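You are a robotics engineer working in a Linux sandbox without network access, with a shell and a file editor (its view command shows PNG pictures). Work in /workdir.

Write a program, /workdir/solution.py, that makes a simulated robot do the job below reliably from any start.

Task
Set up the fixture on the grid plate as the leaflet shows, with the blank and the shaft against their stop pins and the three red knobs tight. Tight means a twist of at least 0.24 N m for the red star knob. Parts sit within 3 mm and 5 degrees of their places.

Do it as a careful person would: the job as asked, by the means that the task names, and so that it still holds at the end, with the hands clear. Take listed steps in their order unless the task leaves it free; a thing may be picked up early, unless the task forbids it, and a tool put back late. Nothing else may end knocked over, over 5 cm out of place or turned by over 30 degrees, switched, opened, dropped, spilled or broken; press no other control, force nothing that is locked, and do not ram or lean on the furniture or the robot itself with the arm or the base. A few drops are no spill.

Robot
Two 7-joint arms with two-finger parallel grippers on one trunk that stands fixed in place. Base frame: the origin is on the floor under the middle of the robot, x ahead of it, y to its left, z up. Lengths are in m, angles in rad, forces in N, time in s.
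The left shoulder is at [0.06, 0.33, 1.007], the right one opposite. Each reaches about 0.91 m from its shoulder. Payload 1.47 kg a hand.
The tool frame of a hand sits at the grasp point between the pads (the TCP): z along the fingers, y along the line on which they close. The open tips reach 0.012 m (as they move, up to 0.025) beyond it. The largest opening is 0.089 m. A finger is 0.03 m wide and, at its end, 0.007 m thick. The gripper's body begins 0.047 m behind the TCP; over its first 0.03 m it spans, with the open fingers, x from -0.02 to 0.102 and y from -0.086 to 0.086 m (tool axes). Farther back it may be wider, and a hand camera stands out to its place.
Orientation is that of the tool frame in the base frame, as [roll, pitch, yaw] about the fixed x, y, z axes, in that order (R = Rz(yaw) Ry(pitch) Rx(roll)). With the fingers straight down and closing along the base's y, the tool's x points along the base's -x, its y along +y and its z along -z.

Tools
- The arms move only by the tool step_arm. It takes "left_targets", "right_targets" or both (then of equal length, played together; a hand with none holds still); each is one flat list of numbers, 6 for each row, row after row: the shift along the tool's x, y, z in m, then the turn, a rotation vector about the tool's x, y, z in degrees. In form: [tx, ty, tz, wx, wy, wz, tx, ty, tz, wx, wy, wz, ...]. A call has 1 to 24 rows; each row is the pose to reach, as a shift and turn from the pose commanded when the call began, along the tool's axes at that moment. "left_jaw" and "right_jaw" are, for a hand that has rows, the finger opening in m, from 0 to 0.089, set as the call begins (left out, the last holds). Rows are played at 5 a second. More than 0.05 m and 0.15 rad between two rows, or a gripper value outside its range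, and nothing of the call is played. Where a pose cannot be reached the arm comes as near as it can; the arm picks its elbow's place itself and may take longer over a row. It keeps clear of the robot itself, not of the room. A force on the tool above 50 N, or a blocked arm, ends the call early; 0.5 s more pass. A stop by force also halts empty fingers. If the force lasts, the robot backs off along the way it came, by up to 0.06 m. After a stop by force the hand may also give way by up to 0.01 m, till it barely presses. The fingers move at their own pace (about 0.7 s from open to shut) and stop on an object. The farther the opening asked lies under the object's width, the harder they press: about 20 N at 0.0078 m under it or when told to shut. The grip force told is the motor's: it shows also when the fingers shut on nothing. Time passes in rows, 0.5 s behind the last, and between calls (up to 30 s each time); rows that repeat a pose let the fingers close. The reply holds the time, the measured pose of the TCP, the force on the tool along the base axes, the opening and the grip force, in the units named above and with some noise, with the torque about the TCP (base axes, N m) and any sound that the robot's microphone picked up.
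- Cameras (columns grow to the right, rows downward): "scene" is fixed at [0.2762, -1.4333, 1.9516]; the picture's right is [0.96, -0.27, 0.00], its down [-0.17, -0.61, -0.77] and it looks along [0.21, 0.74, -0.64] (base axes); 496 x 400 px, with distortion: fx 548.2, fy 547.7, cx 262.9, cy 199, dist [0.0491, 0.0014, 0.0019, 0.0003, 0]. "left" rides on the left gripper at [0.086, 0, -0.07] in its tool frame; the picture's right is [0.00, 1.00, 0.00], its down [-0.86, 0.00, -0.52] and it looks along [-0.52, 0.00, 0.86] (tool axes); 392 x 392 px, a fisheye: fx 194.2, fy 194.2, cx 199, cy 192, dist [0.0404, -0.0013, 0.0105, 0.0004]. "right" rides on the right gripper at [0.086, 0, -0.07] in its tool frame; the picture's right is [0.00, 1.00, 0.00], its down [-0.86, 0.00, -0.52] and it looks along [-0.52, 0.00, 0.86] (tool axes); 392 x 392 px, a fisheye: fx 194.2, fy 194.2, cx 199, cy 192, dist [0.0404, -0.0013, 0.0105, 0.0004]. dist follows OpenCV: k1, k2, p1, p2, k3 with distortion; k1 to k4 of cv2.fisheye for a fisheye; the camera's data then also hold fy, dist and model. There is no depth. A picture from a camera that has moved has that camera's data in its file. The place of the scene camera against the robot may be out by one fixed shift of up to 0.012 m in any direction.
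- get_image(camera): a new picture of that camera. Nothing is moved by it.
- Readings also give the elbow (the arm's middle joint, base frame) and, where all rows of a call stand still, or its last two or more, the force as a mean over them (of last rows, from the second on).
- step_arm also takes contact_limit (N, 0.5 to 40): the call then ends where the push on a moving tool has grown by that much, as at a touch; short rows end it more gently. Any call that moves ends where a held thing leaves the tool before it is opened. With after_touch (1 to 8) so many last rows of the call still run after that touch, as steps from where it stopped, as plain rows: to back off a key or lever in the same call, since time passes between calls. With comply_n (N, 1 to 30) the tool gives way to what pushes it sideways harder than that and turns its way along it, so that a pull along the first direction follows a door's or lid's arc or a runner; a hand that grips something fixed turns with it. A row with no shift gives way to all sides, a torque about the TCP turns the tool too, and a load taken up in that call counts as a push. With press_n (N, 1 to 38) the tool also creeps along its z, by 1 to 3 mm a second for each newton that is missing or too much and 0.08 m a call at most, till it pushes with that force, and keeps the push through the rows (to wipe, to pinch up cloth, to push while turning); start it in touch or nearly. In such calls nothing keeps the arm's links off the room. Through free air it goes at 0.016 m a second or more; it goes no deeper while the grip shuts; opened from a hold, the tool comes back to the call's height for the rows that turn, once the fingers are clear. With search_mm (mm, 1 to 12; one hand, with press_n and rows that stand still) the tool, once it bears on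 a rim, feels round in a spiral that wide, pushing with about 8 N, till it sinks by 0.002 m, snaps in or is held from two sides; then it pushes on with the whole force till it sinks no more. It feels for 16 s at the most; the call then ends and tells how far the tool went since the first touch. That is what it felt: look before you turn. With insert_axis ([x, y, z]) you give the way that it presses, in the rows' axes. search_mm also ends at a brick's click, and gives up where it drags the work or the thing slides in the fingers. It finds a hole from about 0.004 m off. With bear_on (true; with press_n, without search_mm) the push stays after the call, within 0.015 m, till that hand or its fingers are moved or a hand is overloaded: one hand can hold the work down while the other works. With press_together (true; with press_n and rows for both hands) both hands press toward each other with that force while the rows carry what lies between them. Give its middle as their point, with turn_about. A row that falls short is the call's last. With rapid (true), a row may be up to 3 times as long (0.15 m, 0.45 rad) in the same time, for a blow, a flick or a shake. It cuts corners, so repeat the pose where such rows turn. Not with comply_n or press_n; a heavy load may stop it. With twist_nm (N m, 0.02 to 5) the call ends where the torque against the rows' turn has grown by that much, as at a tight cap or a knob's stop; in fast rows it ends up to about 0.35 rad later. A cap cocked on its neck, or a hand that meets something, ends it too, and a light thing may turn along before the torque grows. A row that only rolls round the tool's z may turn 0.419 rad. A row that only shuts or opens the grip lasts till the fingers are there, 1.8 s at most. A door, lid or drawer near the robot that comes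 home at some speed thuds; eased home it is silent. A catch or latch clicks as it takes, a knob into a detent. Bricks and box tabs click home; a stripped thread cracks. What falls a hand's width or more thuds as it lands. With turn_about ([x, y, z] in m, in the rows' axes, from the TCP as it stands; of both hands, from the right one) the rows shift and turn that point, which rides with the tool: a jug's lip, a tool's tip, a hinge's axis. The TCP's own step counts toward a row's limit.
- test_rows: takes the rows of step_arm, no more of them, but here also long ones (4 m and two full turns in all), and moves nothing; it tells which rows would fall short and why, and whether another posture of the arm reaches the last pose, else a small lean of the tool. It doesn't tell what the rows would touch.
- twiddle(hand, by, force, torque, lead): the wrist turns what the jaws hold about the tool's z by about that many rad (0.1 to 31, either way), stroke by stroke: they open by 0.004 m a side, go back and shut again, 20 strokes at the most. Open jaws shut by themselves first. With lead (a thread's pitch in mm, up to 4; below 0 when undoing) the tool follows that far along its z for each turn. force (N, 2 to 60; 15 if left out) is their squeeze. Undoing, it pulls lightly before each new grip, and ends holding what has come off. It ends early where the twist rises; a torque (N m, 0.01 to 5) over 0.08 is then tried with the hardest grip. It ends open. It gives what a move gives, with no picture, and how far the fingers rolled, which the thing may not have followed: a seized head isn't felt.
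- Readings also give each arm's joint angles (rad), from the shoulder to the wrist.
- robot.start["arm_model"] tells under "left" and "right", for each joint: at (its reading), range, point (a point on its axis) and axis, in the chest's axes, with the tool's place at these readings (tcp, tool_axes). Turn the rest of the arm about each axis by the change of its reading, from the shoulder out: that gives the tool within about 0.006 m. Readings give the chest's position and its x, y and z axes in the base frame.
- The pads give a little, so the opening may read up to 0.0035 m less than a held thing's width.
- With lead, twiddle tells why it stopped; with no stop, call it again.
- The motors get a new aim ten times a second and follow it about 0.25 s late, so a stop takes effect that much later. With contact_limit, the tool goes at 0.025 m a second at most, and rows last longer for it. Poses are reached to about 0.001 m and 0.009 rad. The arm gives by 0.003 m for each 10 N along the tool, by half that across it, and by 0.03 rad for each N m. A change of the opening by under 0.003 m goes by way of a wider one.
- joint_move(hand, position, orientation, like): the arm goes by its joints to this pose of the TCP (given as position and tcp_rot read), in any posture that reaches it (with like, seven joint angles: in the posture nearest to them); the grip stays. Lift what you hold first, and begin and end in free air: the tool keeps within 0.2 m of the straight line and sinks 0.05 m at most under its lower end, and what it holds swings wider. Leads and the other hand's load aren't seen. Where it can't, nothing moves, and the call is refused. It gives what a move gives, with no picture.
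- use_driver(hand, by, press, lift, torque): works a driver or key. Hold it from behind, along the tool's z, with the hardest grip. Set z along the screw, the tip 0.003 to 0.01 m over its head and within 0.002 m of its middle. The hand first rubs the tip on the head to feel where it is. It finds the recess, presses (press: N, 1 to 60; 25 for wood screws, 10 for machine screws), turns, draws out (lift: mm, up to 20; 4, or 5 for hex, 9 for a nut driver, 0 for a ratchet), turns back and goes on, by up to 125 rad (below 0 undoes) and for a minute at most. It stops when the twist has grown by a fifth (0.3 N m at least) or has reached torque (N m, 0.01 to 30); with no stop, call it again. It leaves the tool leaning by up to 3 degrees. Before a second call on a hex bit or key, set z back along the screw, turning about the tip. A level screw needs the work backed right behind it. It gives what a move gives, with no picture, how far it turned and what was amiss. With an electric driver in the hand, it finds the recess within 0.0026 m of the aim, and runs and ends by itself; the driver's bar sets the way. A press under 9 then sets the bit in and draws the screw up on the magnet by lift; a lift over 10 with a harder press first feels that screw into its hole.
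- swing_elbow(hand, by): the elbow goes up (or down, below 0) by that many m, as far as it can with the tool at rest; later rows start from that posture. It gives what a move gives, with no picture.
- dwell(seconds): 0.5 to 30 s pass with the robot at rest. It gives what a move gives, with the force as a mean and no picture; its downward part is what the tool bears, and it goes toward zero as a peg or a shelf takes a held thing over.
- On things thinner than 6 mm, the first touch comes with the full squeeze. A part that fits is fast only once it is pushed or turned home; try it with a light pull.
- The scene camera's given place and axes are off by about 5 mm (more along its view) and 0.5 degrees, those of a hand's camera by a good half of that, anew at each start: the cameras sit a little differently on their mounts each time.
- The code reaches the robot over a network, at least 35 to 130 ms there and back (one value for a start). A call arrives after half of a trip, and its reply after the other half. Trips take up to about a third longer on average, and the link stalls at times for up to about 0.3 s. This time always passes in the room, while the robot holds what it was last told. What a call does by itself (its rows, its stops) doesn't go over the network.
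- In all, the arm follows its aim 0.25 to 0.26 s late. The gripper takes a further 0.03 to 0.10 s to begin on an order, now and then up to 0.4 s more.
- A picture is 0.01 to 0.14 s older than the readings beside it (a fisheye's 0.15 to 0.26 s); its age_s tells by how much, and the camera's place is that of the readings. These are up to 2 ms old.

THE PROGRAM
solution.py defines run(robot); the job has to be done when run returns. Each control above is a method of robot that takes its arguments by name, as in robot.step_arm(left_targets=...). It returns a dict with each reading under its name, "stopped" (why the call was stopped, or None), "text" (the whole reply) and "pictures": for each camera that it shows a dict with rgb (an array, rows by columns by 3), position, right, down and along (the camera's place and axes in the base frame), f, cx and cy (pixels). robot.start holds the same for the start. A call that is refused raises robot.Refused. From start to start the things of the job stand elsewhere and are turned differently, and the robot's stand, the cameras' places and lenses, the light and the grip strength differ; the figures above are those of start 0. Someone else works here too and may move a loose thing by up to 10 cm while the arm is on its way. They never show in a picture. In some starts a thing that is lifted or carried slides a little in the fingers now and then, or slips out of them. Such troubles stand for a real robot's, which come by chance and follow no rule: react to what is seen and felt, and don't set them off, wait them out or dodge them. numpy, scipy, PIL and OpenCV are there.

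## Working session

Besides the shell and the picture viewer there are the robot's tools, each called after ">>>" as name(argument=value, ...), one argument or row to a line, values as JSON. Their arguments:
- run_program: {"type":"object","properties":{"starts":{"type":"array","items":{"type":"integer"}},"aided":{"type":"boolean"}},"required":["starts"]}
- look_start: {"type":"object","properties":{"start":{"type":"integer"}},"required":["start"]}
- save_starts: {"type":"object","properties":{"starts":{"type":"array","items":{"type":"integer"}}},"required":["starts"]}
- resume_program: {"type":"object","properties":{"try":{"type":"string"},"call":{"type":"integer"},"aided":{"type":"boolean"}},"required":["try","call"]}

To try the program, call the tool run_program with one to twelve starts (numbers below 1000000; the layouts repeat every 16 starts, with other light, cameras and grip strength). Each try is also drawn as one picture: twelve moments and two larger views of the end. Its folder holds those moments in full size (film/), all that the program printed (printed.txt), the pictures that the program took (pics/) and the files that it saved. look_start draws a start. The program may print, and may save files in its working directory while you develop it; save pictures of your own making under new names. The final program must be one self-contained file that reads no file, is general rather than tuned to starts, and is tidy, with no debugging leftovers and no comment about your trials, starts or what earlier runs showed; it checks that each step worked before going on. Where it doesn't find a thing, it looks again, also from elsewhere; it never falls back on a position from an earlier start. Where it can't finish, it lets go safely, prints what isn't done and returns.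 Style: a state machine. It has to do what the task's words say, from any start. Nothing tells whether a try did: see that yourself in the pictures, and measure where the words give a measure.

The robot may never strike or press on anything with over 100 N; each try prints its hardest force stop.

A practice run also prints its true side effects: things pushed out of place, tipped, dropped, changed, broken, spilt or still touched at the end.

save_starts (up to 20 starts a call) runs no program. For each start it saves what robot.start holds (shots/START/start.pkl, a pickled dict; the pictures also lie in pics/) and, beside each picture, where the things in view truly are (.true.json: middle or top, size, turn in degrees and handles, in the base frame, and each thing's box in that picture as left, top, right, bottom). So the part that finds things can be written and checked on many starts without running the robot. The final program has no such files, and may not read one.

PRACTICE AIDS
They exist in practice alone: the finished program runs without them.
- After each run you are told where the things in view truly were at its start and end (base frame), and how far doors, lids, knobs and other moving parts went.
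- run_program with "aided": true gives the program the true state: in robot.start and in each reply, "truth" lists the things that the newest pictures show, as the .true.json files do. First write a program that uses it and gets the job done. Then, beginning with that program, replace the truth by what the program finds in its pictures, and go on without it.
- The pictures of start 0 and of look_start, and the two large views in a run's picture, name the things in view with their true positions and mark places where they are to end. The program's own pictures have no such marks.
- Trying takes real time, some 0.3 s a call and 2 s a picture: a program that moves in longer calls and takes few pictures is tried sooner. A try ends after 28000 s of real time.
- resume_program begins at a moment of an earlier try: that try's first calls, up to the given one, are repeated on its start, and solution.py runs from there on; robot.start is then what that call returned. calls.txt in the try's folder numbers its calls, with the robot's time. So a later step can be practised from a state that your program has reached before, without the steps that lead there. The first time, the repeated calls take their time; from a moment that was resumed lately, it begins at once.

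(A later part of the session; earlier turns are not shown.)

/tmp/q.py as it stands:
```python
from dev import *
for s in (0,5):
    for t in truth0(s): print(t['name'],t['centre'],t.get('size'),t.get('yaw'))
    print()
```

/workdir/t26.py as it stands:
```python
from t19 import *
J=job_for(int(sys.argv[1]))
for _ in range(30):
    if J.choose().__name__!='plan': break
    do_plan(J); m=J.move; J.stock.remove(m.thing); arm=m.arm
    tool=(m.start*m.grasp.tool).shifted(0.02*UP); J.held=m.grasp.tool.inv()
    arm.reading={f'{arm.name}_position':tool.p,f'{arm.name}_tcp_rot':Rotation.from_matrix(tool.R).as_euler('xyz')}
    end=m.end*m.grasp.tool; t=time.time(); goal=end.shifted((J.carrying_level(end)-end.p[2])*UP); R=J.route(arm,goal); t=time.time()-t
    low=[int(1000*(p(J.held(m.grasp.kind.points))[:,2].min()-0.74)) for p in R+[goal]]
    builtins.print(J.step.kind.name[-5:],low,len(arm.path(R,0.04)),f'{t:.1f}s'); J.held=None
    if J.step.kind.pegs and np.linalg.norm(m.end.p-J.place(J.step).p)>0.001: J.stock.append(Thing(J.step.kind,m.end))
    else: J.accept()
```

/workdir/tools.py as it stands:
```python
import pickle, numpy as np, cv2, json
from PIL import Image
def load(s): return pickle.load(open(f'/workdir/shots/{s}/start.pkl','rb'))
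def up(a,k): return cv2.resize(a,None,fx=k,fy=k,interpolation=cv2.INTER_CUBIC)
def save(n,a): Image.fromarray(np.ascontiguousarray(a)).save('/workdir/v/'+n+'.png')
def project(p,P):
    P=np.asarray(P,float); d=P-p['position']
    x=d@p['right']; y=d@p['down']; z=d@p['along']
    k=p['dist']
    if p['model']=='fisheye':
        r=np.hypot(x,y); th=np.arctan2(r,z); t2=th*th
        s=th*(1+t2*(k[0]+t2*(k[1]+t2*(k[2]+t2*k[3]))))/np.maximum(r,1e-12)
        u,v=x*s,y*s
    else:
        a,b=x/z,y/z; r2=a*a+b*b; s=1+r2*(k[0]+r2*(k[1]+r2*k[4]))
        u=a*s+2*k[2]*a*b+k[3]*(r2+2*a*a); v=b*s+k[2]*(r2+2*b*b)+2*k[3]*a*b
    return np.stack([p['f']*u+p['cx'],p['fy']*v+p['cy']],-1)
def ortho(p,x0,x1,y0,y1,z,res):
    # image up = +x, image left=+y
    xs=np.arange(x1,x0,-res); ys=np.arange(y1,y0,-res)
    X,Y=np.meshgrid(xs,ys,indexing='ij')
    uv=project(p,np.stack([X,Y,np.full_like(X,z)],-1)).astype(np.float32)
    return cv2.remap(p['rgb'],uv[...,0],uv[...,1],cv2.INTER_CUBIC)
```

```bash
cd /workdir && ls runs | tail -15; ls runs/023_start104; tail -60 runs/023_start104/log.txt | grep -v '^  #' | cut -c1-200; grep -n "left the tool" runs/023_start104/log.txt | cut -c1-260; cat q.py; cat dev.py
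```

```text
022_start3
022_start6
022_start9
023_start100
023_start101
023_start102
023_start103
023_start104
023_start105
023_start106
023_start107
023_start108
023_start109
023_start110
023_start111
calls.txt
film
film.png
log.txt
pics
pics00.pkl
pics01.pkl
pics02.pkl
pics03.pkl
pics04.pkl
pics05.pkl
pics06.pkl
pics07.pkl
pics08.pkl
pics09.pkl
pics10.pkl
pics11.pkl
pics12.pkl
printed.txt
solution.py
maybe [0.7561 0.3324 0.755 ] 0.45 [0.31 0.9  0.  ]
maybe [ 0.5363 -0.2748  0.7618] 0.46 [0.37 1.   0.  ]
maybe [0.7303 0.3704 0.763 ] 0.61 [0.47 0.88 0.  ]
close [(np.float64(0.51), 0, 0), (np.float64(0.51), 0, 1), (np.float64(0.51), 0, 5), (np.float64(0.42), 0, 0), (np.float64(0.42), 0, 0), (np.float64(0.42), 0, 0)] [0.42 0.8  0.  ]
maybe [0.612  0.4157 0.7588] 0.48 [0.39 0.82 0.  ]
maybe [ 0.8876 -0.6984  0.755 ] 0.51 [0.37 1.   0.  ]
maybe [ 0.7295 -0.6926  0.755 ] 0.42 [0.28 0.94 0.  ]
Trouble with the shaft at row 0, column -1: it is nowhere to be seen.
== give_up the shaft at row 0, column -1
== finish the shaft at row 0, column -1
Not done: the shaft at row 0, column -1; the blank at row 0, column 3; the strap clamp at row 2, column 3; the strap clamp at row 0, column -2; the strap clamp at row -2, column 3; the star knob at ro
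174:  #109 218.3 step r n17 [0.7391, 0.011, 0.8956] [26.7, 25.1, -0.4] F[0.4, -2.5, -0.7] T[0.13, 0.06, 0.09] o0.0 g22.1 q[0.4, 0.8, 0.1, 1.2, -0.1, 0.7, 0.1]  STOP 11: the held thing left the tool; the commanded pose is now the measured one 
773:  #493 910.5 step r n16 [0.7872, -0.2562, 0.8412] [15.5, 45.6, 0.5] F[0.0, 2.4, 0.1] T[-0.11, 0.05, -0.13] o0.0002 g22.9 q[-0.1, 0.8, 0.3, 1.7, 0.9, -0.1, -1.1]  STOP 9: the held thing left the tool; the commanded pose is now the measured one 
from dev import *
g=src('a_head','b_view','c_plate','d_parts'); globals().update(g)
import pickle,glob
def some(run,idx):
    out={}
    for c in sorted(set(i//50 for i in idx)):
        f=open(f'/workdir/runs/{run}/pics{c:02d}.pkl','rb'); k=50*c
        while True:
            try: p=pickle.load(f)
            except EOFError: break
            if k in idx: out[k]=p
            k+=1
    return [out[i] for i in idx]
if __name__=='__main__':
    P=some(sys.argv[1],list(map(int,sys.argv[2:])))
    save('a',np.hstack([up(gam(p['rgb']),2) for p in P]))
    for t in P[-1]['truth'] or []: print(t['name'],t['centre'],t.get('tilt'),t['yaw'])
import pickle,sys,numpy as np,cv2,json
from tools import up,save,load
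def src(*names):
    g={}
    for n in names: exec(compile(open(f'/workdir/src/{n}.py').read(),n,'exec'),g)
    return g
def gam(a,g=0.7): return (255*(np.clip(a,0,255)/255.)**g).astype(np.uint8)
def setup(g,run,start):
    Pose=g['Pose']; from scipy.spatial.transform import Rotation as Rot
    P=pickle.load(open(f'/workdir/runs/{run}/pics.pkl','rb'))
    d=load(start%16); nom={}
    for h in ('left','right'):
        T=Pose(d[h+'_position'],Rot.from_euler('xyz',d[h+'_tcp_rot']).as_matrix())
        nom[h]=T.inv()*g['camera_pose'](d['pictures'][h])
    def view(i,m=nom):
        p=P[i];h=p['cam']
        return g['View'](p,g['camera_pose'](p)*nom[h].inv(),m[h],p['state'][h+'_opening'])
    return P,nom,view
def rundir(run):
    import glob,os
    return f'/workdir/runs/{run}' if os.path.isdir(f'/workdir/runs/{run}') else glob.glob(f'/workdir/runs/{run}*')[0]
def pics(run):
    import glob
    P=[]
    for n in sorted(glob.glob(rundir(run)+'/pics*.pkl')):
        f=open(n,'rb')
        while True:
            try: P.append(pickle.load(f))
            except EOFError: break
    return P
def setup2(g,run,start):
    Pose=g['Pose']; from scipy.spatial.transform import Rotation as Rot
    P=pics(run); nom={}
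    for h in ('left','right'):
        M=[Pose(p['state'][h+'_position'],Rot.from_euler('xyz',p['state'][h+'_tcp_rot']).as_matrix()).inv()*g['camera_pose'](p) for p in P if p['cam']==h][:1]
        if M: nom[h]=M[0]
    def view(i,m=nom):
        p=P[i];h=p['cam']
        return g['View'](p,g['camera_pose'](p)*nom[h].inv(),m[h],p['state'][h+'_opening'])
    return P,nom,view

def truth0(s):
    seen={}
    for c in ('scene','left','right'):
        for t in json.load(open(f'/workdir/shots/{s%16}/pics/000_{c}.true.json'))['things']: seen[(t['name'],tuple(t['centre']))]=t
    return list(seen.values())
def draw(view,items,k=3,g=0.7):
    im=up(gam(view.rgb*100,g),k).copy()
    for kind,pose in items:
        p,_=kind.outline(pose,view.camera.p)
        for u,v in (view.project(p)+0.5)*k-0.5: cv2.circle(im,(int(round(u)),int(round(v))),0 if k<4 else 1,(0,255,0),-1)
    return im
```

```bash
cd /workdir && sed -n 760,830p runs/023_start104/log.txt | cut -c1-220; for s in 100 101 102 103 104 105 106 107 108 109 110 111; do echo "== $s"; grep -B3 "left the tool" runs/023_start$s/log.txt | grep -v "^--" | grep "left the tool\|^==" | cut -c1-110; done
```

```text
  #484 898.0 step r n7 [0.8523, -0.4067, 0.832] [31.0, 45.0, 0.1] F[0.4, 0.1, 0.4] T[0.01, 0.0, 0.01] o0.0597 g0.0 q[-0.3, 1.0, 0.3, 1.2, 0.7, 0.5, -1.3]   
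  #485 pic 100 right
refit [-0.0442 -0.3783  0.    ] 0.0 0.86 0.92
== pick the shaft at row 0, column -1
  #486 899.3 step r n3 [0.8518, -0.4072, 0.817] [30.9, 44.8, -0.4] F[0.1, 0.8, -0.9] T[-0.01, 0.03, -0.02] o0.0397 g0.1 q[-0.3, 1.0, 0.3, 1.2, 0.7, 0.5, -1.3] {'right_jaw': 0.04}  
  #487 901.8 step r n7 [0.8523, -0.4069, 0.7817] [30.4, 45.2, 0.4] F[-0.1, 1.1, 0.6] T[-0.01, 0.01, 0.02] o0.0397 g0.0 q[-0.3, 1.1, 0.3, 1.1, 0.7, 0.4, -1.4] {'contact_limit': 5}  
  #488 903.0 step r n3 [0.8523, -0.4069, 0.7817] [30.4, 45.2, 0.4] F[0.5, 0.3, -0.6] T[0.02, -0.04, -0.01] o0.0397 g0.1 q[-0.3, 1.1, 0.3, 1.1, 0.7, 0.4, -1.4]   
  #489 904.2 step r n3 [0.8515, -0.4077, 0.7826] [30.4, 45.2, 0.4] F[-0.7, -0.1, -0.7] T[-0.02, 0.02, 0.02] o0.0397 g0.1 q[-0.3, 1.1, 0.3, 1.1, 0.7, 0.4, -1.4]   
  #490 905.5 step r n3 [0.8529, -0.4068, 0.7817] [30.4, 45.2, 0.4] F[0.2, 0.5, 0.1] T[-0.02, -0.01, 0.05] o0.0397 g0.1 q[-0.3, 1.1, 0.3, 1.1, 0.7, 0.4, -1.4]   
  #491 906.7 step r n2 [0.853, -0.4067, 0.782] [30.9, 45.2, 0.4] F[0.2, 0.0, 0.7] T[0.02, -0.02, 0.02] o0.03 g27.4 q[-0.3, 1.1, 0.3, 1.1, 0.7, 0.5, -1.4] {'right_jaw': 0.0}  
width 0.03 [ 0.7646  0.3625 -0.0203]
  #492 908.1 step r n4 [0.8529, -0.407, 0.8021] [30.9, 45.1, 0.4] F[0.1, 0.3, -2.2] T[-0.02, 0.06, 0.0] o0.03 g27.9 q[-0.3, 1.1, 0.3, 1.1, 0.7, 0.5, -1.4]   
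== carry the shaft at row 0, column -1
  #493 910.5 step r n16 [0.7872, -0.2562, 0.8412] [15.5, 45.6, 0.5] F[0.0, 2.4, 0.1] T[-0.11, 0.05, -0.13] o0.0002 g22.9 q[-0.1, 0.8, 0.3, 1.7, 0.9, -0.1, -1.1]  STOP 9: the held thing left the tool; the commanded pose i
Trouble with the shaft at row 0, column -1: it slipped out of the fingers.
== recover the shaft at row 0, column -1
  #494 911.9 step r n2 [0.7868, -0.2603, 0.8391] [15.4, 45.3, 0.2] F[0.3, 0.5, 0.3] T[0.01, -0.01, 0.0] o0.0347 g0.1 q[-0.1, 0.8, 0.3, 1.7, 0.9, -0.1, -1.1] {'right_jaw': 0.035}  
  #495 914.4 step r n7 [0.7871, -0.261, 0.8759] [15.4, 45.3, 0.2] F[0.0, -0.4, 0.0] T[0.0, 0.0, 0.02] o0.0347 g0.0 q[0.0, 0.7, 0.2, 1.7, 0.9, 0.0, -1.0] {'contact_limit': 15}  
== search the shaft at row 0, column -1
  #496 916.7 step r n8 [0.756, -0.3381, 0.8772] [5.9, 30.1, 0.2] F[0.8, 0.7, 0.1] T[-0.01, 0.0, 0.01] o0.0889 g0.1 q[0.3, 0.6, -0.3, 1.7, 0.6, 0.4, -0.6] {'right_jaw': 0.089}  
  #497 pic 101 right
  #498 918.8 step r n7 [0.6793, -0.2647, 0.8765] [6.0, 29.9, -0.0] F[-0.7, -0.4, 0.2] T[-0.03, 0.02, -0.02] o0.0889 g0.0 q[0.5, 0.4, -0.4, 2.0, 0.5, 0.2, -0.4] {'right_jaw': 0.089}  
  #499 pic 102 right
  #500 921.0 step r n7 [0.7399, -0.178, 0.8769] [6.0, 29.9, -0.0] F[-1.2, 0.5, -0.4] T[0.01, 0.01, -0.01] o0.0889 g0.1 q[0.7, 0.6, -0.5, 1.7, 0.5, 0.4, -0.2] {'right_jaw': 0.089}  
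  #501 pic 103 right
  #502 923.1 step r n7 [0.7975, -0.2536, 0.8768] [5.9, 30.1, 0.0] F[-0.2, -0.4, 0.1] T[-0.03, 0.01, -0.04] o0.0889 g0.1 q[0.4, 0.8, -0.4, 1.5, 0.5, 0.5, -0.3] {'right_jaw': 0.089}  
  #503 pic 104 right
maybe [ 0.8309 -0.3313  0.755 ] 0.88 [0.8 1.  0. ]
  #504 929.4 step r n8 [0.7809, -0.4116, 0.8776] [-0.2, 29.9, 0.2] F[-0.4, 0.2, 0.0] T[0.06, 0.0, -0.01] o0.0889 g0.1 q[0.2, 0.7, -0.4, 1.6, 0.6, 0.5, -0.5] {'right_jaw': 0.089}  
  #505 pic 105 right
  #506 931.5 step r n7 [0.7106, -0.3315, 0.875] [0.0, 30.3, -0.3] F[0.7, -0.6, 0.1] T[0.0, -0.02, 0.02] o0.0889 g0.0 q[0.4, 0.5, -0.4, 1.9, 0.6, 0.3, -0.4] {'right_jaw': 0.089}  
  #507 pic 106 right
  #508 933.7 step r n7 [0.7814, -0.2509, 0.8777] [-0.1, 29.8, -0.1] F[0.3, -0.6, -0.2] T[-0.02, 0.0, 0.0] o0.0889 g0.1 q[0.5, 0.7, -0.5, 1.6, 0.5, 0.4, -0.2] {'right_jaw': 0.089}  
  #509 pic 107 right
  #510 935.8 step r n7 [0.8307, -0.3311, 0.8764] [-0.3, 29.9, 0.2] F[-1.1, -0.6, 0.4] T[-0.02, 0.0, -0.01] o0.0889 g0.1 q[0.3, 0.9, -0.4, 1.3, 0.5, 0.6, -0.3] {'right_jaw': 0.089}  
  #511 pic 108 right
close [(np.float64(0.95), 0, 0), (np.float64(0.94), 0, 0), (np.float64(0.9), 0, 1), (np.float64(0.9), 0, 1), (np.float64(0.9), 0, 1), (np.float64(0.9), 0, 1)] [0.91 1.   0.  ]
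maybe [ 0.8195 -0.1563  0.755 ] 0.53 [0.52 0.97 0.12]
FOUND shaft 0 [ 0.8308 -0.3311  0.755 ] 7 0 0.95
offset shaft [  99.5755 -220.9875  -40.2   ] 7.2 0.0
== choose the shaft at row 0, column -1
== plan the shaft at row 0, column -1
Trouble with the shaft at row 0, column -1: there is no way to take hold of it.
== recover the shaft at row 0, column -1
  #512 940.1 step r n3 [0.8307, -0.3311, 0.8764] [-0.3, 29.9, 0.2] F[0.1, -1.4, 0.1] T[0.01, 0.0, 0.01] o0.0889 g0.0 q[0.3, 0.9, -0.4, 1.3, 0.5, 0.6, -0.3] {'contact_limit': 15}  
== search the shaft at row 0, column -1
  #513 942.2 step r n7 [0.7809, -0.4107, 0.8773] [-0.2, 30.0, 0.1] F[0.3, -0.6, 0.1] T[0.0, 0.01, 0.01] o0.0889 g0.2 q[0.2, 0.7, -0.4, 1.6, 0.6, 0.5, -0.5] {'right_jaw': 0.089}  
  #514 pic 109 right
  #515 944.3 step r n7 [0.7107, -0.3314, 0.8763] [0.2, 30.0, -0.1] F[0.1, -0.6, -0.2] T[0.03, 0.02, 0.02] o0.0889 g0.0 q[0.4, 0.5, -0.4, 1.9, 0.5, 0.3, -0.4] {'right_jaw': 0.089}  
  #516 pic 110 right
  #517 946.4 step r n7 [0.7818, -0.2511, 0.8774] [0.1, 30.0, -0.1] F[0.8, 0.8, -0.1] T[0.02, 0.0, 0.04] o0.0889 g0.0 q[0.5, 0.7, -0.5, 1.6, 0.5, 0.4, -0.2] {'right_jaw': 0.089}  
  #518 pic 111 right
  #519 948.6 step r n7 [0.83, -0.3306, 0.877] [-0.3, 30.0, -0.1] F[-0.5, 0.6, 0.1] T[0.0, 0.02, 0.02] o0.0889 g0.0 q[0.3, 0.9, -0.4, 1.3, 0.5, 0.5, -0.3] {'right_jaw': 0.089}  
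  #520 pic 112 right
maybe [ 0.8306 -0.3313  0.755 ] 0.95 [0.92 1.   0.  ]
close [(np.float64(0.95), 0, 0), (np.float64(0.95), 0, 0), (np.float64(0.9), 0, 1), (np.float64(0.9), 0, 1), (np.float64(0.9), 0, 1), (np.float64(0.82), 0, 0)] [0.92 1.   0.  ]
FOUND shaft 0 [ 0.8306 -0.3313  0.755 ] 7 0 0.85
offset shaft [  99.3128 -221.1839  -40.2   ] 7.2 0.0
== choose the shaft at row 0, column -1
== plan the shaft at row 0, column -1
Trouble with the shaft at row 0, column -1: there is no way to take hold of it.
== recover the shaft at row 0, column -1
  #521 956.1 step r n3 [0.83, -0.3306, 0.8769] [-0.3, 30.0, -0.1] F[0.3, -0.2, 0.1] T[0.0, 0.0, -0.01] o0.0889 g0.2 q[0.3, 0.9, -0.4, 1.3, 0.5, 0.5, -0.3] {'contact_limit': 15}  
== search the shaft at row 0, column -1
  #522 958.1 step r n7 [0.7796, -0.4121, 0.8767] [-0.3, 30.0, -0.1] F[0.0, 1.2, -0.5] T[0.02, -0.01, -0.02] o0.0889 g0.0 q[0.2, 0.7, -0.3, 1.6, 0.6, 0.4, -0.5] {'right_jaw': 0.089}  
  #523 pic 113 right
  #524 960.2 step r n7 [0.7102, -0.3309, 0.8769] [-0.1, 30.0, 0.4] F[0.2, 0.5, 0.7] T[0.02, 0.03, 0.01] o0.0889 g0.0 q[0.4, 0.5, -0.4, 1.9, 0.6, 0.3, -0.4] {'right_jaw': 0.089}  
  #525 pic 114 right
  #526 962.4 step r n7 [0.781, -0.2517, 0.8777] [0.1, 30.1, -0.1] F[-0.8, -0.5, 0.0] T[-0.02, -0.02, -0.01] o0.0889 g0.2 q[0.5, 0.7, -0.5, 1.6, 0.5, 0.4, -0.2] {'right_jaw': 0.089}  
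  #527 pic 115 right
  #528 964.5 step r n7 [0.8309, -0.331, 0.8764] [-0.4, 30.0, -0.1] F[0.3, 0.1, 0.7] T[-0.01, 0.0, 0.0] o0.0889 g0.0 q[0.3, 0.9, -0.4, 1.3, 0.5, 0.5, -0.3] {'right_jaw': 0.089}  
== 100
== carry the rest pad at row 1, column 3
  #48 98.5 step l n16 [0.6403, 0.2396, 0.8674] [-2.9, 19.8, -0.2] F[-0.7, -2.1, -0.4] T[0.17, -0.02, 0.08] o0.
== carry the rest pad at row -1, column 3
  #181 313.7 step l n13 [0.6689, 0.0725, 0.8754] [-10.2, 8.2, -0.1] F[-0.2, -2.6, 1.0] T[0.18, -0.08, 0.06] o0
== 101
== 102
== 103
== carry the stop pin at row -1, column 4
  #171 323.4 step l n16 [0.7299, 0.3845, 0.8412] [-0.7, 35.7, 0.1] F[1.1, -1.0, 1.9] T[0.05, 0.18, 0.03] o0.0 
== 104
== carry the stop pin at row 3, column -1
  #109 218.3 step r n17 [0.7391, 0.011, 0.8956] [26.7, 25.1, -0.4] F[0.4, -2.5, -0.7] T[0.13, 0.06, 0.09] o0.0
== carry the shaft at row 0, column -1
  #493 910.5 step r n16 [0.7872, -0.2562, 0.8412] [15.5, 45.6, 0.5] F[0.0, 2.4, 0.1] T[-0.11, 0.05, -0.13] o0.
== 105
== 106
== carry the stop pin at row 1, column 4
  #177 324.0 step l n15 [0.6677, 0.3691, 0.8543] [-0.8, 35.2, -0.1] F[-0.3, -1.2, -0.4] T[0.05, 0.02, 0.05] o0
== carry the heel post at row -3, column 3
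  #282 520.5 step l n15 [0.6269, 0.0117, 0.9024] [-20.2, 0.1, -0.0] F[-0.4, 0.1, 0.1] T[0.01, 0.04, -0.01] o0.
== 107
== carry the vee block at row 1, column -1
  #259 496.3 step l n15 [0.7162, 0.0201, 0.8475] [-5.9, 34.9, -0.5] F[-1.3, -3.1, 0.0] T[0.23, -0.15, 0.16] o0
== carry the vee block at row 1, column -1
  #292 554.1 step r n21 [0.6101, -0.0181, 0.8922] [-3.2, -8.3, 0.1] F[1.4, -2.1, -0.9] T[0.21, 0.14, -0.04] o0
== 108
== carry the stop pin at row 1, column 4
  #144 273.3 step l n15 [0.7221, 0.2263, 0.8762] [-25.1, 35.2, 0.2] F[-1.6, -2.0, -0.4] T[0.16, -0.06, 0.09] o
== carry the heel post at row -3, column 3
  #318 573.5 step l n15 [0.6291, 0.0104, 0.9043] [-20.0, 0.1, -0.5] F[0.5, -0.2, -0.4] T[0.02, -0.01, 0.0] o0.
== 109
== carry the rest pad at row 0, column 2
  #69 142.4 step r n15 [0.6104, 0.2653, 0.8409] [56.1, 35.6, 0.2] F[1.2, -0.8, 3.0] T[-0.05, 0.19, 0.04] o0.0 
== 110
== 111
```

```bash
cd /workdir && for s in 100 101 102 103 105 108 109 110 111; do echo "== $s"; grep -v '^  #' runs/023_start$s/log.txt | grep "^blank\|^offset blank\|Trouble with the blank" | cut -c1-110; done; grep -A16 "== lay_blank" runs/023_start111/log.txt | head -42| cut -c1-170
```

```text
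== 100
blank [-0.6219 -0.2185  3.3102]
blank [-0.5219 -1.8185  3.2102]
offset blank [-0.6978 -2.4394 -0.7898] 0.0 0.7
Trouble with the blank at row 0, column 3: it does not sit in its place.
offset blank [-1.3124 -2.2986  0.    ] -0.1 0.0
blank [ 2.083  -0.8184  7.2997]
blank [ 2.483  -1.8184  6.9997]
offset blank [ 1.2537 -2.502  -1.3562] 0.2 0.4
Trouble with the blank at row 0, column 3: it does not sit in its place.
offset blank [ 0.8959 -2.3536  0.    ] 0.4 0.0
blank [-0.5086 -1.5185  5.2992]
blank [-0.4086 -1.5185  5.1992]
offset blank [-2.9809 -2.2221 -1.244 ] 0.3 0.1
Trouble with the blank at row 0, column 3: it does not sit in its place.
offset blank [-3.2379 -2.1684  0.    ] 0.4 0.0
blank [-2.4133 -0.0185  2.6888]
blank [-3.2133  0.3815  2.8888]
offset blank [-1.5525 -0.6405 -0.7466] -1.3 0.7
Trouble with the blank at row 0, column 3: it does not sit in its place.
offset blank [-2.1088 -0.5604  0.    ] -1.2 0.0
blank [1.6884 2.0815 2.2993]
blank [1.4884 1.3815 0.4993]
offset blank [ 2.0943  0.5944 -1.2069] -0.1 0.5
offset blank [ 0.7807  0.7953 -1.0033] 1.1 0.1
== 101
blank [0.5293 1.2183 2.8243]
blank [0.5293 0.8183 0.1243]
offset blank [ 0.5113  0.2723 -1.2063] -0.2 0.8
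offset blank [ 0.2699  0.3739 -0.9441] 0.0 0.5
== 102
blank [0.5718 0.78   2.085 ]
blank [1.1718 0.98   0.085 ]
offset blank [ 2.2613 -0.2437 -0.9234] 0.2 2.4
Trouble with the blank at row 0, column 3: it does not sit in its place.
offset blank [1.0835 0.0744 0.    ] -0.5 0.0
offset blank [ 1.2414 -0.153  -1.0889] -0.7 0.3
== 103
blank [0.9689 0.9788 1.3837]
blank [0.9689 0.4788 0.3837]
offset blank [ 1.3367  0.8786 -0.6584] 0.2 0.3
offset blank [ 1.1143  0.3762 -1.4293] 0.5 0.4
== 105
blank [0.9415 0.9785 1.4105]
blank [0.6415 0.9785 0.1105]
offset blank [ 1.458   0.5932 -1.0987] -0.6 0.9
offset blank [ 1.0236  0.8152 -1.6117] -0.8 0.5
== 108
blank [0.7435 1.0665 0.8991]
blank [0.7435 0.9665 0.0991]
offset blank [ 1.3167  0.111  -0.8588] -0.4 0.7
offset blank [ 0.5983  0.1375 -1.1075] -0.4 0.2
== 109
blank [0.4993 0.8753 1.9854]
blank [0.1993 1.4753 0.1854]
offset blank [ 1.6751  0.7908 -0.397 ] -0.7 0.7
offset blank [ 1.5854  0.9604 -1.3309] -0.9 0.7
== 110
blank [0.9067 1.1487 1.51  ]
blank [0.5067 1.1487 0.11  ]
offset blank [ 1.155   0.3853 -0.838 ] -0.5 0.6
offset blank [ 1.0773  0.8916 -1.5163] 0.4 0.3
== 111
blank [-1.8457 -0.2811  5.491 ]
blank [-1.0457 -0.7811  5.291 ]
offset blank [-1.2715  0.0625 -1.2638] 0.2 0.4
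Trouble with the blank at row 0, column 3: it does not sit in its place.
offset blank [-1.8053  0.1435  0.    ] 0.3 0.0
blank [1.3899 0.9208 1.799 ]
blank [1.3899 0.9208 0.399 ]
offset blank [ 1.8221  1.1027 -1.2982] 0.1 0.8
offset blank [ 1.4768  1.0888 -1.299 ] 0.9 0.5
== lay_blank the blank at row 0, column 3
  #351 688.2 step r n3 [0.7164, 0.0017, 0.8823] [0.3, 35.1, 0.3] F[-0.8, -0.2, -4.6] T[0.02, 0.04, -0.02] o0.0559 g27.8 q[1.2, 1.0, -1.0, 1.5, 0.8, 0.5, 0.1]   
  #352 690.4 step r n8 [0.7159, 0.0019, 0.8583] [0.1, 35.2, 0.0] F[-0.8, -0.3, -4.4] T[-0.03, 0.0, 0.0] o0.0559 g27.4 q[1.2, 1.0, -0.9, 1.5, 0.8, 0.5, 0.1] {'contact_limi
  #353 691.5 step r n3 [0.7159, 0.0019, 0.8583] [0.1, 35.2, 0.0] F[-0.2, -0.2, -5.2] T[0.02, 0.04, -0.03] o0.0559 g27.7 q[1.2, 1.0, -0.9, 1.5, 0.8, 0.5, 0.1]   
  #354 692.7 step r n3 [0.7155, 0.001, 0.8578] [0.1, 35.2, 0.0] F[-0.4, -0.5, -6.4] T[0.03, 0.0, 0.0] o0.0559 g28.2 q[1.2, 1.0, -0.9, 1.5, 0.8, 0.5, 0.1]   
  #355 693.9 step r n3 [0.7155, 0.001, 0.8577] [0.1, 35.2, 0.0] F[0.3, 0.2, -4.8] T[0.01, 0.08, -0.02] o0.0559 g28.0 q[1.2, 1.0, -0.9, 1.5, 0.8, 0.5, 0.1]   
  #356 697.5 step r n15 [0.7162, 0.0012, 0.81] [0.1, 35.1, -0.1] F[0.6, -0.3, -4.7] T[-0.03, 0.04, 0.03] o0.0559 g27.9 q[1.2, 1.1, -0.9, 1.5, 0.8, 0.4, 0.1] {'contact_lim
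  #357 700.0 step r n7 [0.7163, 0.0025, 0.8121] [0.2, 35.2, -0.2] F[-0.6, -0.3, -5.1] T[0.07, 0.03, 0.05] o0.0559 g28.1 q[1.2, 1.1, -0.9, 1.5, 0.8, 0.4, 0.1] {'contact_li
  #358 700.8 step r n4 [0.7156, 0.0043, 0.8136] [0.0, 35.3, 0.1] F[-0.3, -0.4, -2.6] T[0.04, -0.07, -0.01] o0.0559 g27.5 q[1.2, 1.1, -0.9, 1.5, 0.8, 0.4, 0.1] {'contact_l
blank [-1.8457 -0.2811  5.491 ]
  #359 702.2 step r n10 [0.7164, 0.0038, 0.8134] [-0.2, 35.4, 0.4] F[-0.3, 0.0, -1.4] T[0.1, -0.05, -0.04] o0.0559 g27.4 q[1.2, 1.1, -0.9, 1.5, 0.8, 0.4, 0.1] {'contact_l
blank [-1.0457 -0.7811  5.291 ]
== release the blank at row 0, column 3
  #360 703.9 step r n2 [0.7164, 0.0039, 0.8134] [-0.1, 35.4, 0.4] F[0.7, 0.0, 0.6] T[0.02, 0.02, 0.01] o0.0606 g0.1 q[1.2, 1.1, -0.9, 1.5, 0.8, 0.4, 0.1] {'right_jaw': 0.
  #361 705.9 step r n7 [0.7174, 0.0038, 0.8623] [0.2, 35.0, -0.1] F[-0.6, 0.0, 1.1] T[0.02, -0.01, 0.02] o0.0606 g0.0 q[1.2, 1.0, -0.9, 1.5, 0.8, 0.5, 0.2]   
== check the blank at row 0, column 3
  #362 708.3 step r n9 [0.7121, -0.0887, 0.8776] [27.0, 30.3, -0.2] F[0.5, 0.2, -0.4] T[-0.02, -0.02, 0.02] o0.089 g0.0 q[0.9, 0.7, -0.6, 1.7, 0.9, 0.5, -0.7] {'right_jaw
--
== lay_blank the blank at row 0, column 3
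  #403 777.7 step l n3 [0.7142, 0.0017, 0.8833] [0.3, 35.1, -0.2] F[-0.3, -0.4, -5.3] T[-0.01, 0.03, 0.03] o0.0562 g27.7 q[0.6, 0.7, -0.1, 1.5, -0.5, 0.4, 0.9]   
  #404 779.9 step l n8 [0.7146, 0.0016, 0.8589] [0.3, 35.1, -0.2] F[0.0, 0.8, -4.5] T[0.05, 0.04, 0.01] o0.0562 g28.1 q[0.6, 0.7, -0.1, 1.5, -0.5, 0.4, 1.0] {'contact_lim
  #405 783.6 step l n16 [0.7144, 0.0016, 0.8117] [-0.2, 35.0, 0.6] F[0.0, 0.5, -4.6] T[-0.01, 0.03, -0.02] o0.0562 g28.1 q[0.6, 0.8, -0.2, 1.5, -0.6, 0.3, 1.0] {'contact_
  #406 785.6 step l n7 [0.7144, 0.0049, 0.8105] [-0.2, 35.0, 0.6] F[-0.6, -1.6, -4.9] T[-0.02, 0.04, -0.02] o0.0562 g27.5 q[0.6, 0.8, -0.2, 1.5, -0.6, 0.3, 1.0] {'contact
  #407 786.8 step l n3 [0.7144, 0.0049, 0.8105] [-0.1, 35.0, 0.6] F[-0.5, -0.8, -4.7] T[0.01, 0.01, 0.01] o0.0562 g27.7 q[0.6, 0.8, -0.2, 1.5, -0.6, 0.3, 1.0] {'contact_l
  #408 788.0 step l n3 [0.7138, 0.0057, 0.8109] [-0.2, 34.9, 0.2] F[-0.7, -2.5, -4.4] T[-0.09, 0.01, -0.06] o0.0562 g27.7 q[0.6, 0.8, -0.2, 1.5, -0.6, 0.3, 1.0] {'contact
  #409 790.0 step l n7 [0.7175, 0.0055, 0.8105] [-0.2, 34.7, 0.2] F[-2.0, -2.7, -6.1] T[-0.14, 0.03, -0.04] o0.0562 g27.9 q[0.6, 0.8, -0.2, 1.5, -0.6, 0.3, 1.0] {'contact
  #410 791.2 step l n3 [0.7178, 0.0055, 0.8105] [-0.2, 34.7, 0.2] F[-3.4, -2.0, -3.9] T[-0.05, 0.1, -0.05] o0.0562 g28.3 q[0.6, 0.8, -0.2, 1.5, -0.6, 0.3, 1.0] {'contact_
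  #411 792.4 step l n3 [0.7178, 0.0055, 0.8105] [-0.3, 34.7, 0.2] F[-2.6, -2.9, -4.9] T[-0.1, 0.08, -0.09] o0.0562 g28.5 q[0.6, 0.8, -0.2, 1.5, -0.6, 0.3, 1.0] {'contact_
  #412 793.6 step l n3 [0.7179, 0.0055, 0.8105] [-0.3, 34.7, 0.2] F[-2.5, -3.3, -4.2] T[-0.09, 0.12, -0.08] o0.0562 g27.2 q[0.6, 0.8, -0.2, 1.5, -0.6, 0.3, 1.0] {'contact
blank [1.3899 0.9208 1.799 ]
  #413 795.3 step l n10 [0.7179, 0.0055, 0.8091] [-0.4, 34.8, 0.3] F[-3.3, -1.9, -2.7] T[-0.08, 0.11, -0.13] o0.0562 g27.6 q[0.6, 0.8, -0.2, 1.5, -0.6, 0.3, 1.0] {'contac
blank [1.3899 0.9208 0.399 ]
== release the blank at row 0, column 3
  #414 797.4 step l n2 [0.718, 0.0056, 0.8093] [-0.4, 34.8, 0.2] F[0.0, 0.1, -0.3] T[-0.01, 0.03, -0.02] o0.0607 g0.1 q[0.6, 0.8, -0.2, 1.5, -0.6, 0.3, 1.0] {'left_jaw': 
  #415 799.3 step l n7 [0.7202, 0.007, 0.8607] [0.1, 34.9, 0.2] F[0.2, -0.8, -0.3] T[0.02, 0.0, -0.03] o0.0607 g0.0 q[0.6, 0.7, -0.1, 1.5, -0.5, 0.4, 1.0]   
```

```bash
cd /workdir && time python3 t26.py 3
```

```text
t pad [63, 86, 86, 86, 86, 86, 86, 96, 108, 108, 108] 10 0.1s
t pad [50, 86, 86, 86, 86, 86, 86, 86, 86, 86, 86, 86, 45] 12 0.1s
t pad [45, 54, 86, 86, 86, 86, 86, 86, 86, 96, 108, 108, 108] 13 0.1s
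p pin [63, 86, 86, 86, 86, 86, 86, 86, 86, 86, 86, 86, 44] 12 0.1s
p pin [60, 86, 86, 86, 86, 86, 86, 108, 108, 108, 108, 108] 11 0.1s
p pin [66, 66, 74, 74, 74, 74, 74, 74, 74, 79, 79, 79] 11 0.1s
p pin [86, 86, 86, 86, 86, 86, 86, 86, 86, 86, 85] 11 0.1s
 post [74, 86, 86, 86, 86, 86, 86, 108, 108, 108, 108] 11 0.1s
 post [46, 48, 68, 108, 108, 108, 108, 108, 108, 108, 108, 108, 108] 13 0.1s
 post [45, 45, 45, 45, 78, 108, 108, 108, 108] 10 0.1s
block [48, 47, 68, 68, 68, 68, 69, 74, 108, 108, 108, 108] 12 0.1s
block [108, 108, 108, 108, 108, 108] 7 0.0s
block [45, 45, 45, 45, 47, 68, 68, 68, 68, 68, 73, 108, 108, 108, 108] 15 0.1s
shaft [45, 45, 45, 53, 53, 54, 53, 54, 54, 82, 102, 107, 107, 107, 107, 106] 16 0.1s
blank [45, 45, 48, 48, 88, 108, 108, 108, 108, 108, 108, 108, 108, 108] 14 0.1s
clamp [45, 45, 45, 45, 88, 88, 98, 98, 98, 108, 108, 108, 108, 108] 14 0.1s
clamp [45, 45, 45, 45, 45, 45, 45, 45, 45, 45, 45, 45, 45, 48, 48, 48, 48, 88, 88, 108, 108, 108, 108, 108, 108, 108] 26 0.2s
clamp [45, 45, 45, 48, 84, 100, 108, 108, 108, 108, 108, 108, 108, 108] 14 0.1s
 knob [45, 45, 45, 45, 48, 75, 100, 108, 108, 108, 108, 108, 108, 108, 108, 108] 17 0.1s
 knob [45, 45, 45, 45, 45, 45, 45, 45, 45, 48, 48, 48, 100, 108, 108, 108, 108, 108] 18 0.1s
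 knob [45, 45, 45, 45, 45, 48, 48, 95, 117, 122, 122, 122, 122, 122, 122, 122, 122, 122, 108] 19 0.1s
real	0m8.903s
user	0m8.967s
sys	0m0.052s
```

```bash
cd /workdir && for s in 100 101 102 103 105 108 109 110 111; do echo "== $s"; grep -v '^  #' runs/023_start$s/log.txt | sed -n '/== plan the star/,$p' | grep "^down\|^pull\|^width\|^plan\|^turns\|Trouble" | sed 's/\[ */[/g; s/  */ /g' | awk '{ if ($1=="plan") printf "\n%s %s %s %s %s |", $3,$4,$5,$6,$8; else if ($1=="width") printf " w%s", $2; else if ($1=="down") printf " d%.4f", $2; else if ($1=="pull") printf " %s", $2; else if ($1=="turns") printf " turns %.1f", $2; else printf " !!" }'; echo; done
```

```text
== 100

screw_on right [-20. 40. [78. | w0.035 d0.0088 True turns 5.8
screw_on right [-10. -0. [99. | w0.0355 d0.0085 False d0.0079 True turns 6.0
screw_on right [-10. -0. [112. | w0.035 d0.0081 True turns 6.0
== 101

screw_on right [-10. 40. [78. | w0.036 d0.0089 False d0.0087 False !! d0.0000
screw_on left [-40. 40. [29. | w0.0355 d0.0078 True turns 5.8
screw_on right [-20. -0. [99. | w0.0346 d0.0077 True turns 6.0
screw_on right [0. -0. [112. | w0.0352 d0.0078 True turns 6.0
== 102

screw_on right [-20. 40. [78. | w0.0357 d0.0077 True turns 5.8
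screw_on right [-10. -0. [99. | w0.0354 d0.0076 True turns 6.0
screw_on right [-10. -0. [112. | w0.0356 d0.0077 True turns 6.0
== 103

screw_on right [-10. 40. [78. | w0.0356 d0.0077 True turns 5.8
screw_on right [0. -0. [99. | w0.0351 d0.0078 True turns 6.0
screw_on right [-10. -0. [112. |
screw_on right [-20. -0. [112. | w0.0355 d0.0087 False d0.0088 True turns 6.4
== 105

screw_on right [-10. 40. [78. | w0.0357 d0.0087 False d0.0091 False !! d0.0000
screw_on left [-40. 40. [29. | w0.0354 d0.0078 True turns 5.8
screw_on right [-20. -0. [99. | w0.0351 d0.0076 True turns 6.0
screw_on right [-10. -0. [112. | w0.0356 d0.0077 True turns 6.0
== 108

screw_on right [-10. 40. [78. | w0.0353 d0.0076 True turns 5.8
screw_on right [-10. -0. [99. | w0.036 d0.0077 True turns 6.0
screw_on right [-10. -0. [112. | w0.0348 d0.0077 True turns 6.0
== 109

screw_on right [-10. 40. [78. | w0.0346 d0.0077 True turns 5.8
screw_on right [-20. -0. [99. | w0.0359 d0.0077 True turns 6.0
screw_on right [-10. -0. [112. | w0.0358 d0.0077 True turns 6.0
== 110

screw_on right [-10. 40. [78. | w0.0357 d0.0077 True turns 5.8
screw_on right [-20. -0. [99. | w0.0356 d0.0086 True turns 6.0
screw_on right [-10. -0. [112. | w0.0354 d0.0074 True turns 6.0
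== 111

screw_on right [-10. 40. [78. | w0.0357 d0.0093 True turns 6.1
screw_on right [-10. -0. [99. | w0.0358 d0.0078 True turns 6.0
screw_on right [-10. -0. [112. | w0.0355 d0.0076 True turns 6.0
```

```bash
cd /workdir && grep -A14 "== screw_on" runs/023_start100/log.txt | head -16 | sed 's/q\[[^]]*\]//' | cut -c1-330; echo; grep -A22 "== screw_on" runs/023_start101/log.txt | head -24 | sed 's/q\[[^]]*\]//' | cut -c1-200
```

```text
== screw_on the star knob at row 2, column 3
  #854 1403.7 step r n6 [0.7771, 0.0022, 0.868] [77.5, 40.1, 0.4] F[-0.6, 0.9, -0.9] T[0.04, 0.02, 0.03] o0.035 g28.1  {'contact_limit': 5}  
  #855 1404.8 step r n3 [0.7772, 0.001, 0.8667] [77.5, 40.1, 0.4] F[0.1, -0.2, -0.8] T[0.06, 0.0, 0.02] o0.035 g27.8    
  #856 1406.0 step r n3 [0.7783, 0.0006, 0.8672] [77.5, 40.1, 0.4] F[-0.5, 0.3, -1.1] T[0.0, 0.02, 0.0] o0.035 g27.5    
  #857 1407.2 step r n3 [0.778, 0.0017, 0.867] [77.5, 40.1, 0.4] F[0.2, -0.1, -0.4] T[0.03, 0.0, 0.0] o0.035 g27.6    
  #858 1408.7 step r n12 [0.7783, 0.0, 0.8635] [77.1, 39.9, 1.2] F[-1.0, -1.8, -0.2] T[-0.02, 0.03, -0.05] o0.0348 g27.7  {'contact_limit': 4} STOP 6: the force on the tool passed its limit at 50 N (the readings are from after the stop); the commanded pose is now the measured one ['stops so far: 1, the hardest at 50 N']
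down 0.008778882822231826 15
  #859 1412.3 step r n15 [0.7713, 0.0144, 0.8634] [-27.1, 39.3, 0.3] F[-3.9, -1.8, 0.2] T[0.21, 0.13, -0.01] o0.0348 g27.9  {'twist_nm': 0.15}  ['stops so far: 1, the hardest at 50 N']
stroke None
  #860 1414.2 step r n7 [0.7713, 0.0144, 0.8634] [-27.1, 39.3, 0.3] F[-4.7, -1.4, -3.2] T[0.22, -0.03, 0.0] o0.0348 g27.5  {'contact_limit': 5}  ['stops so far: 1, the hardest at 50 N']
pull True [0. 0. 0.] [-4.7 -1.4 -3.2]
  #861 1415.8 step r n2 [0.7713, 0.0144, 0.8634] [-27.2, 39.3, 0.3] F[-0.6, -0.1, 0.1] T[0.03, 0.0, -0.01] o0.0468 g0.0  {'right_jaw': 0.047}  ['stops so far: 1, the hardest at 50 N']
  #862 1417.8 step r n7 [0.773, 0.0146, 0.9176] [-26.7, 39.6, -0.3] F[0.7, -0.1, -0.5] T[-0.01, 0.02, -0.03] o0.0468 g0.1    ['stops so far: 1, the hardest at 50 N']
  #863 1419.2 step r n4 [0.7705, 0.0138, 0.912] [-27.2, 39.0, 0.4] F[0.0, -0.7, -0.8] T[-0.01, -0.01, -0.03] o0.0468 g0.0    ['stops so far: 1, the hardest at 50 N']
== run_down the star knob at row 2, column 3
--

== screw_on the star knob at row 2, column 3
  #490 919.9 step r n6 [0.7777, 0.0016, 0.8673] [77.8, 39.9, -0.1] F[-0.2, -0.3, 0.0] T[0.03, -0.01, 0.01] o0.036 g28.4  {'contact_limit': 5}  
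  #491 921.1 step r n3 [0.7783, 0.001, 0.867] [77.8, 39.9, -0.1] F[-0.2, 0.4, -0.1] T[-0.01, -0.02, -0.01] o0.036 g27.9    
  #492 922.4 step r n3 [0.7779, 0.0002, 0.8658] [77.8, 39.9, -0.1] F[-0.7, 0.4, 0.1] T[-0.02, -0.02, 0.02] o0.036 g27.5    
  #493 923.6 step r n3 [0.7783, 0.0008, 0.8664] [77.8, 39.9, -0.1] F[-0.2, -0.2, -0.2] T[0.01, 0.02, 0.0] o0.036 g27.7    
  #494 926.0 step r n12 [0.7779, 0.0011, 0.8634] [77.8, 39.9, -0.1] F[0.3, 0.2, -0.3] T[0.02, -0.02, 0.01] o0.036 g27.9  {'contact_limit': 4} STOP 9: touch 
down 0.008919731030039624 15
  #495 929.6 step r n15 [0.7716, 0.0143, 0.8637] [-27.1, 40.3, -0.5] F[-1.7, 1.2, 0.4] T[0.02, 0.03, 0.02] o0.036 g27.8  {'twist_nm': 0.15}  
stroke None
  #496 931.6 step r n7 [0.7719, 0.0139, 0.8659] [-27.4, 40.3, 0.1] F[0.4, 0.1, -0.3] T[0.03, -0.01, 0.0] o0.036 g28.4  {'contact_limit': 5}  
pull False [ 0.3 -0.4  2.2] [ 0.4  0.1 -0.3]
  #497 932.8 step r n3 [0.7721, 0.0142, 0.8762] [-27.4, 40.3, 0.1] F[0.6, -0.7, -0.6] T[0.01, -0.02, 0.02] o0.036 g27.6    
  #498 936.9 step r n17 [0.7779, -0.0004, 0.8666] [77.5, 39.9, 0.2] F[-0.3, -0.8, 0.3] T[-0.02, 0.0, 0.02] o0.036 g27.6  {'contact_limit': 5}  
  #499 938.1 step r n3 [0.7783, 0.0006, 0.8663] [77.5, 39.9, 0.2] F[0.5, 0.7, 0.0] T[-0.01, -0.02, 0.04] o0.036 g27.3    
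  #500 940.4 step r n12 [0.7783, 0.0009, 0.8632] [77.5, 40.0, 0.2] F[-0.5, 0.6, 1.3] T[0.05, -0.02, 0.01] o0.036 g27.6  {'contact_limit': 4} STOP 8: touch 
down 0.00872893592739099 15
  #501 944.0 step r n15 [0.7719, 0.0145, 0.8636] [-27.3, 40.0, 0.0] F[-0.2, 0.1, 0.5] T[0.0, -0.01, 0.0] o0.036 g28.3  {'twist_nm': 0.15}  
stroke None
  #502 946.0 step r n7 [0.7725, 0.014, 0.8663] [-27.3, 39.9, 0.1] F[0.5, -0.8, -0.2] T[-0.02, 0.0, 0.01] o0.036 g27.5  {'contact_limit': 5}  
pull False [ 0.6 -0.5  2.7] [ 0.5 -0.8 -0.2]
  #503 947.2 step r n3 [0.7726, 0.0146, 0.8759] [-27.3, 39.9, 0.1] F[-0.6, 0.0, -0.3] T[0.0, -0.01, 0.0] o0.036 g27.4    
Trouble with the star knob at row 2, column 3: it does not catch the thread.
== recover the star knob at row 2, column 3
--
```

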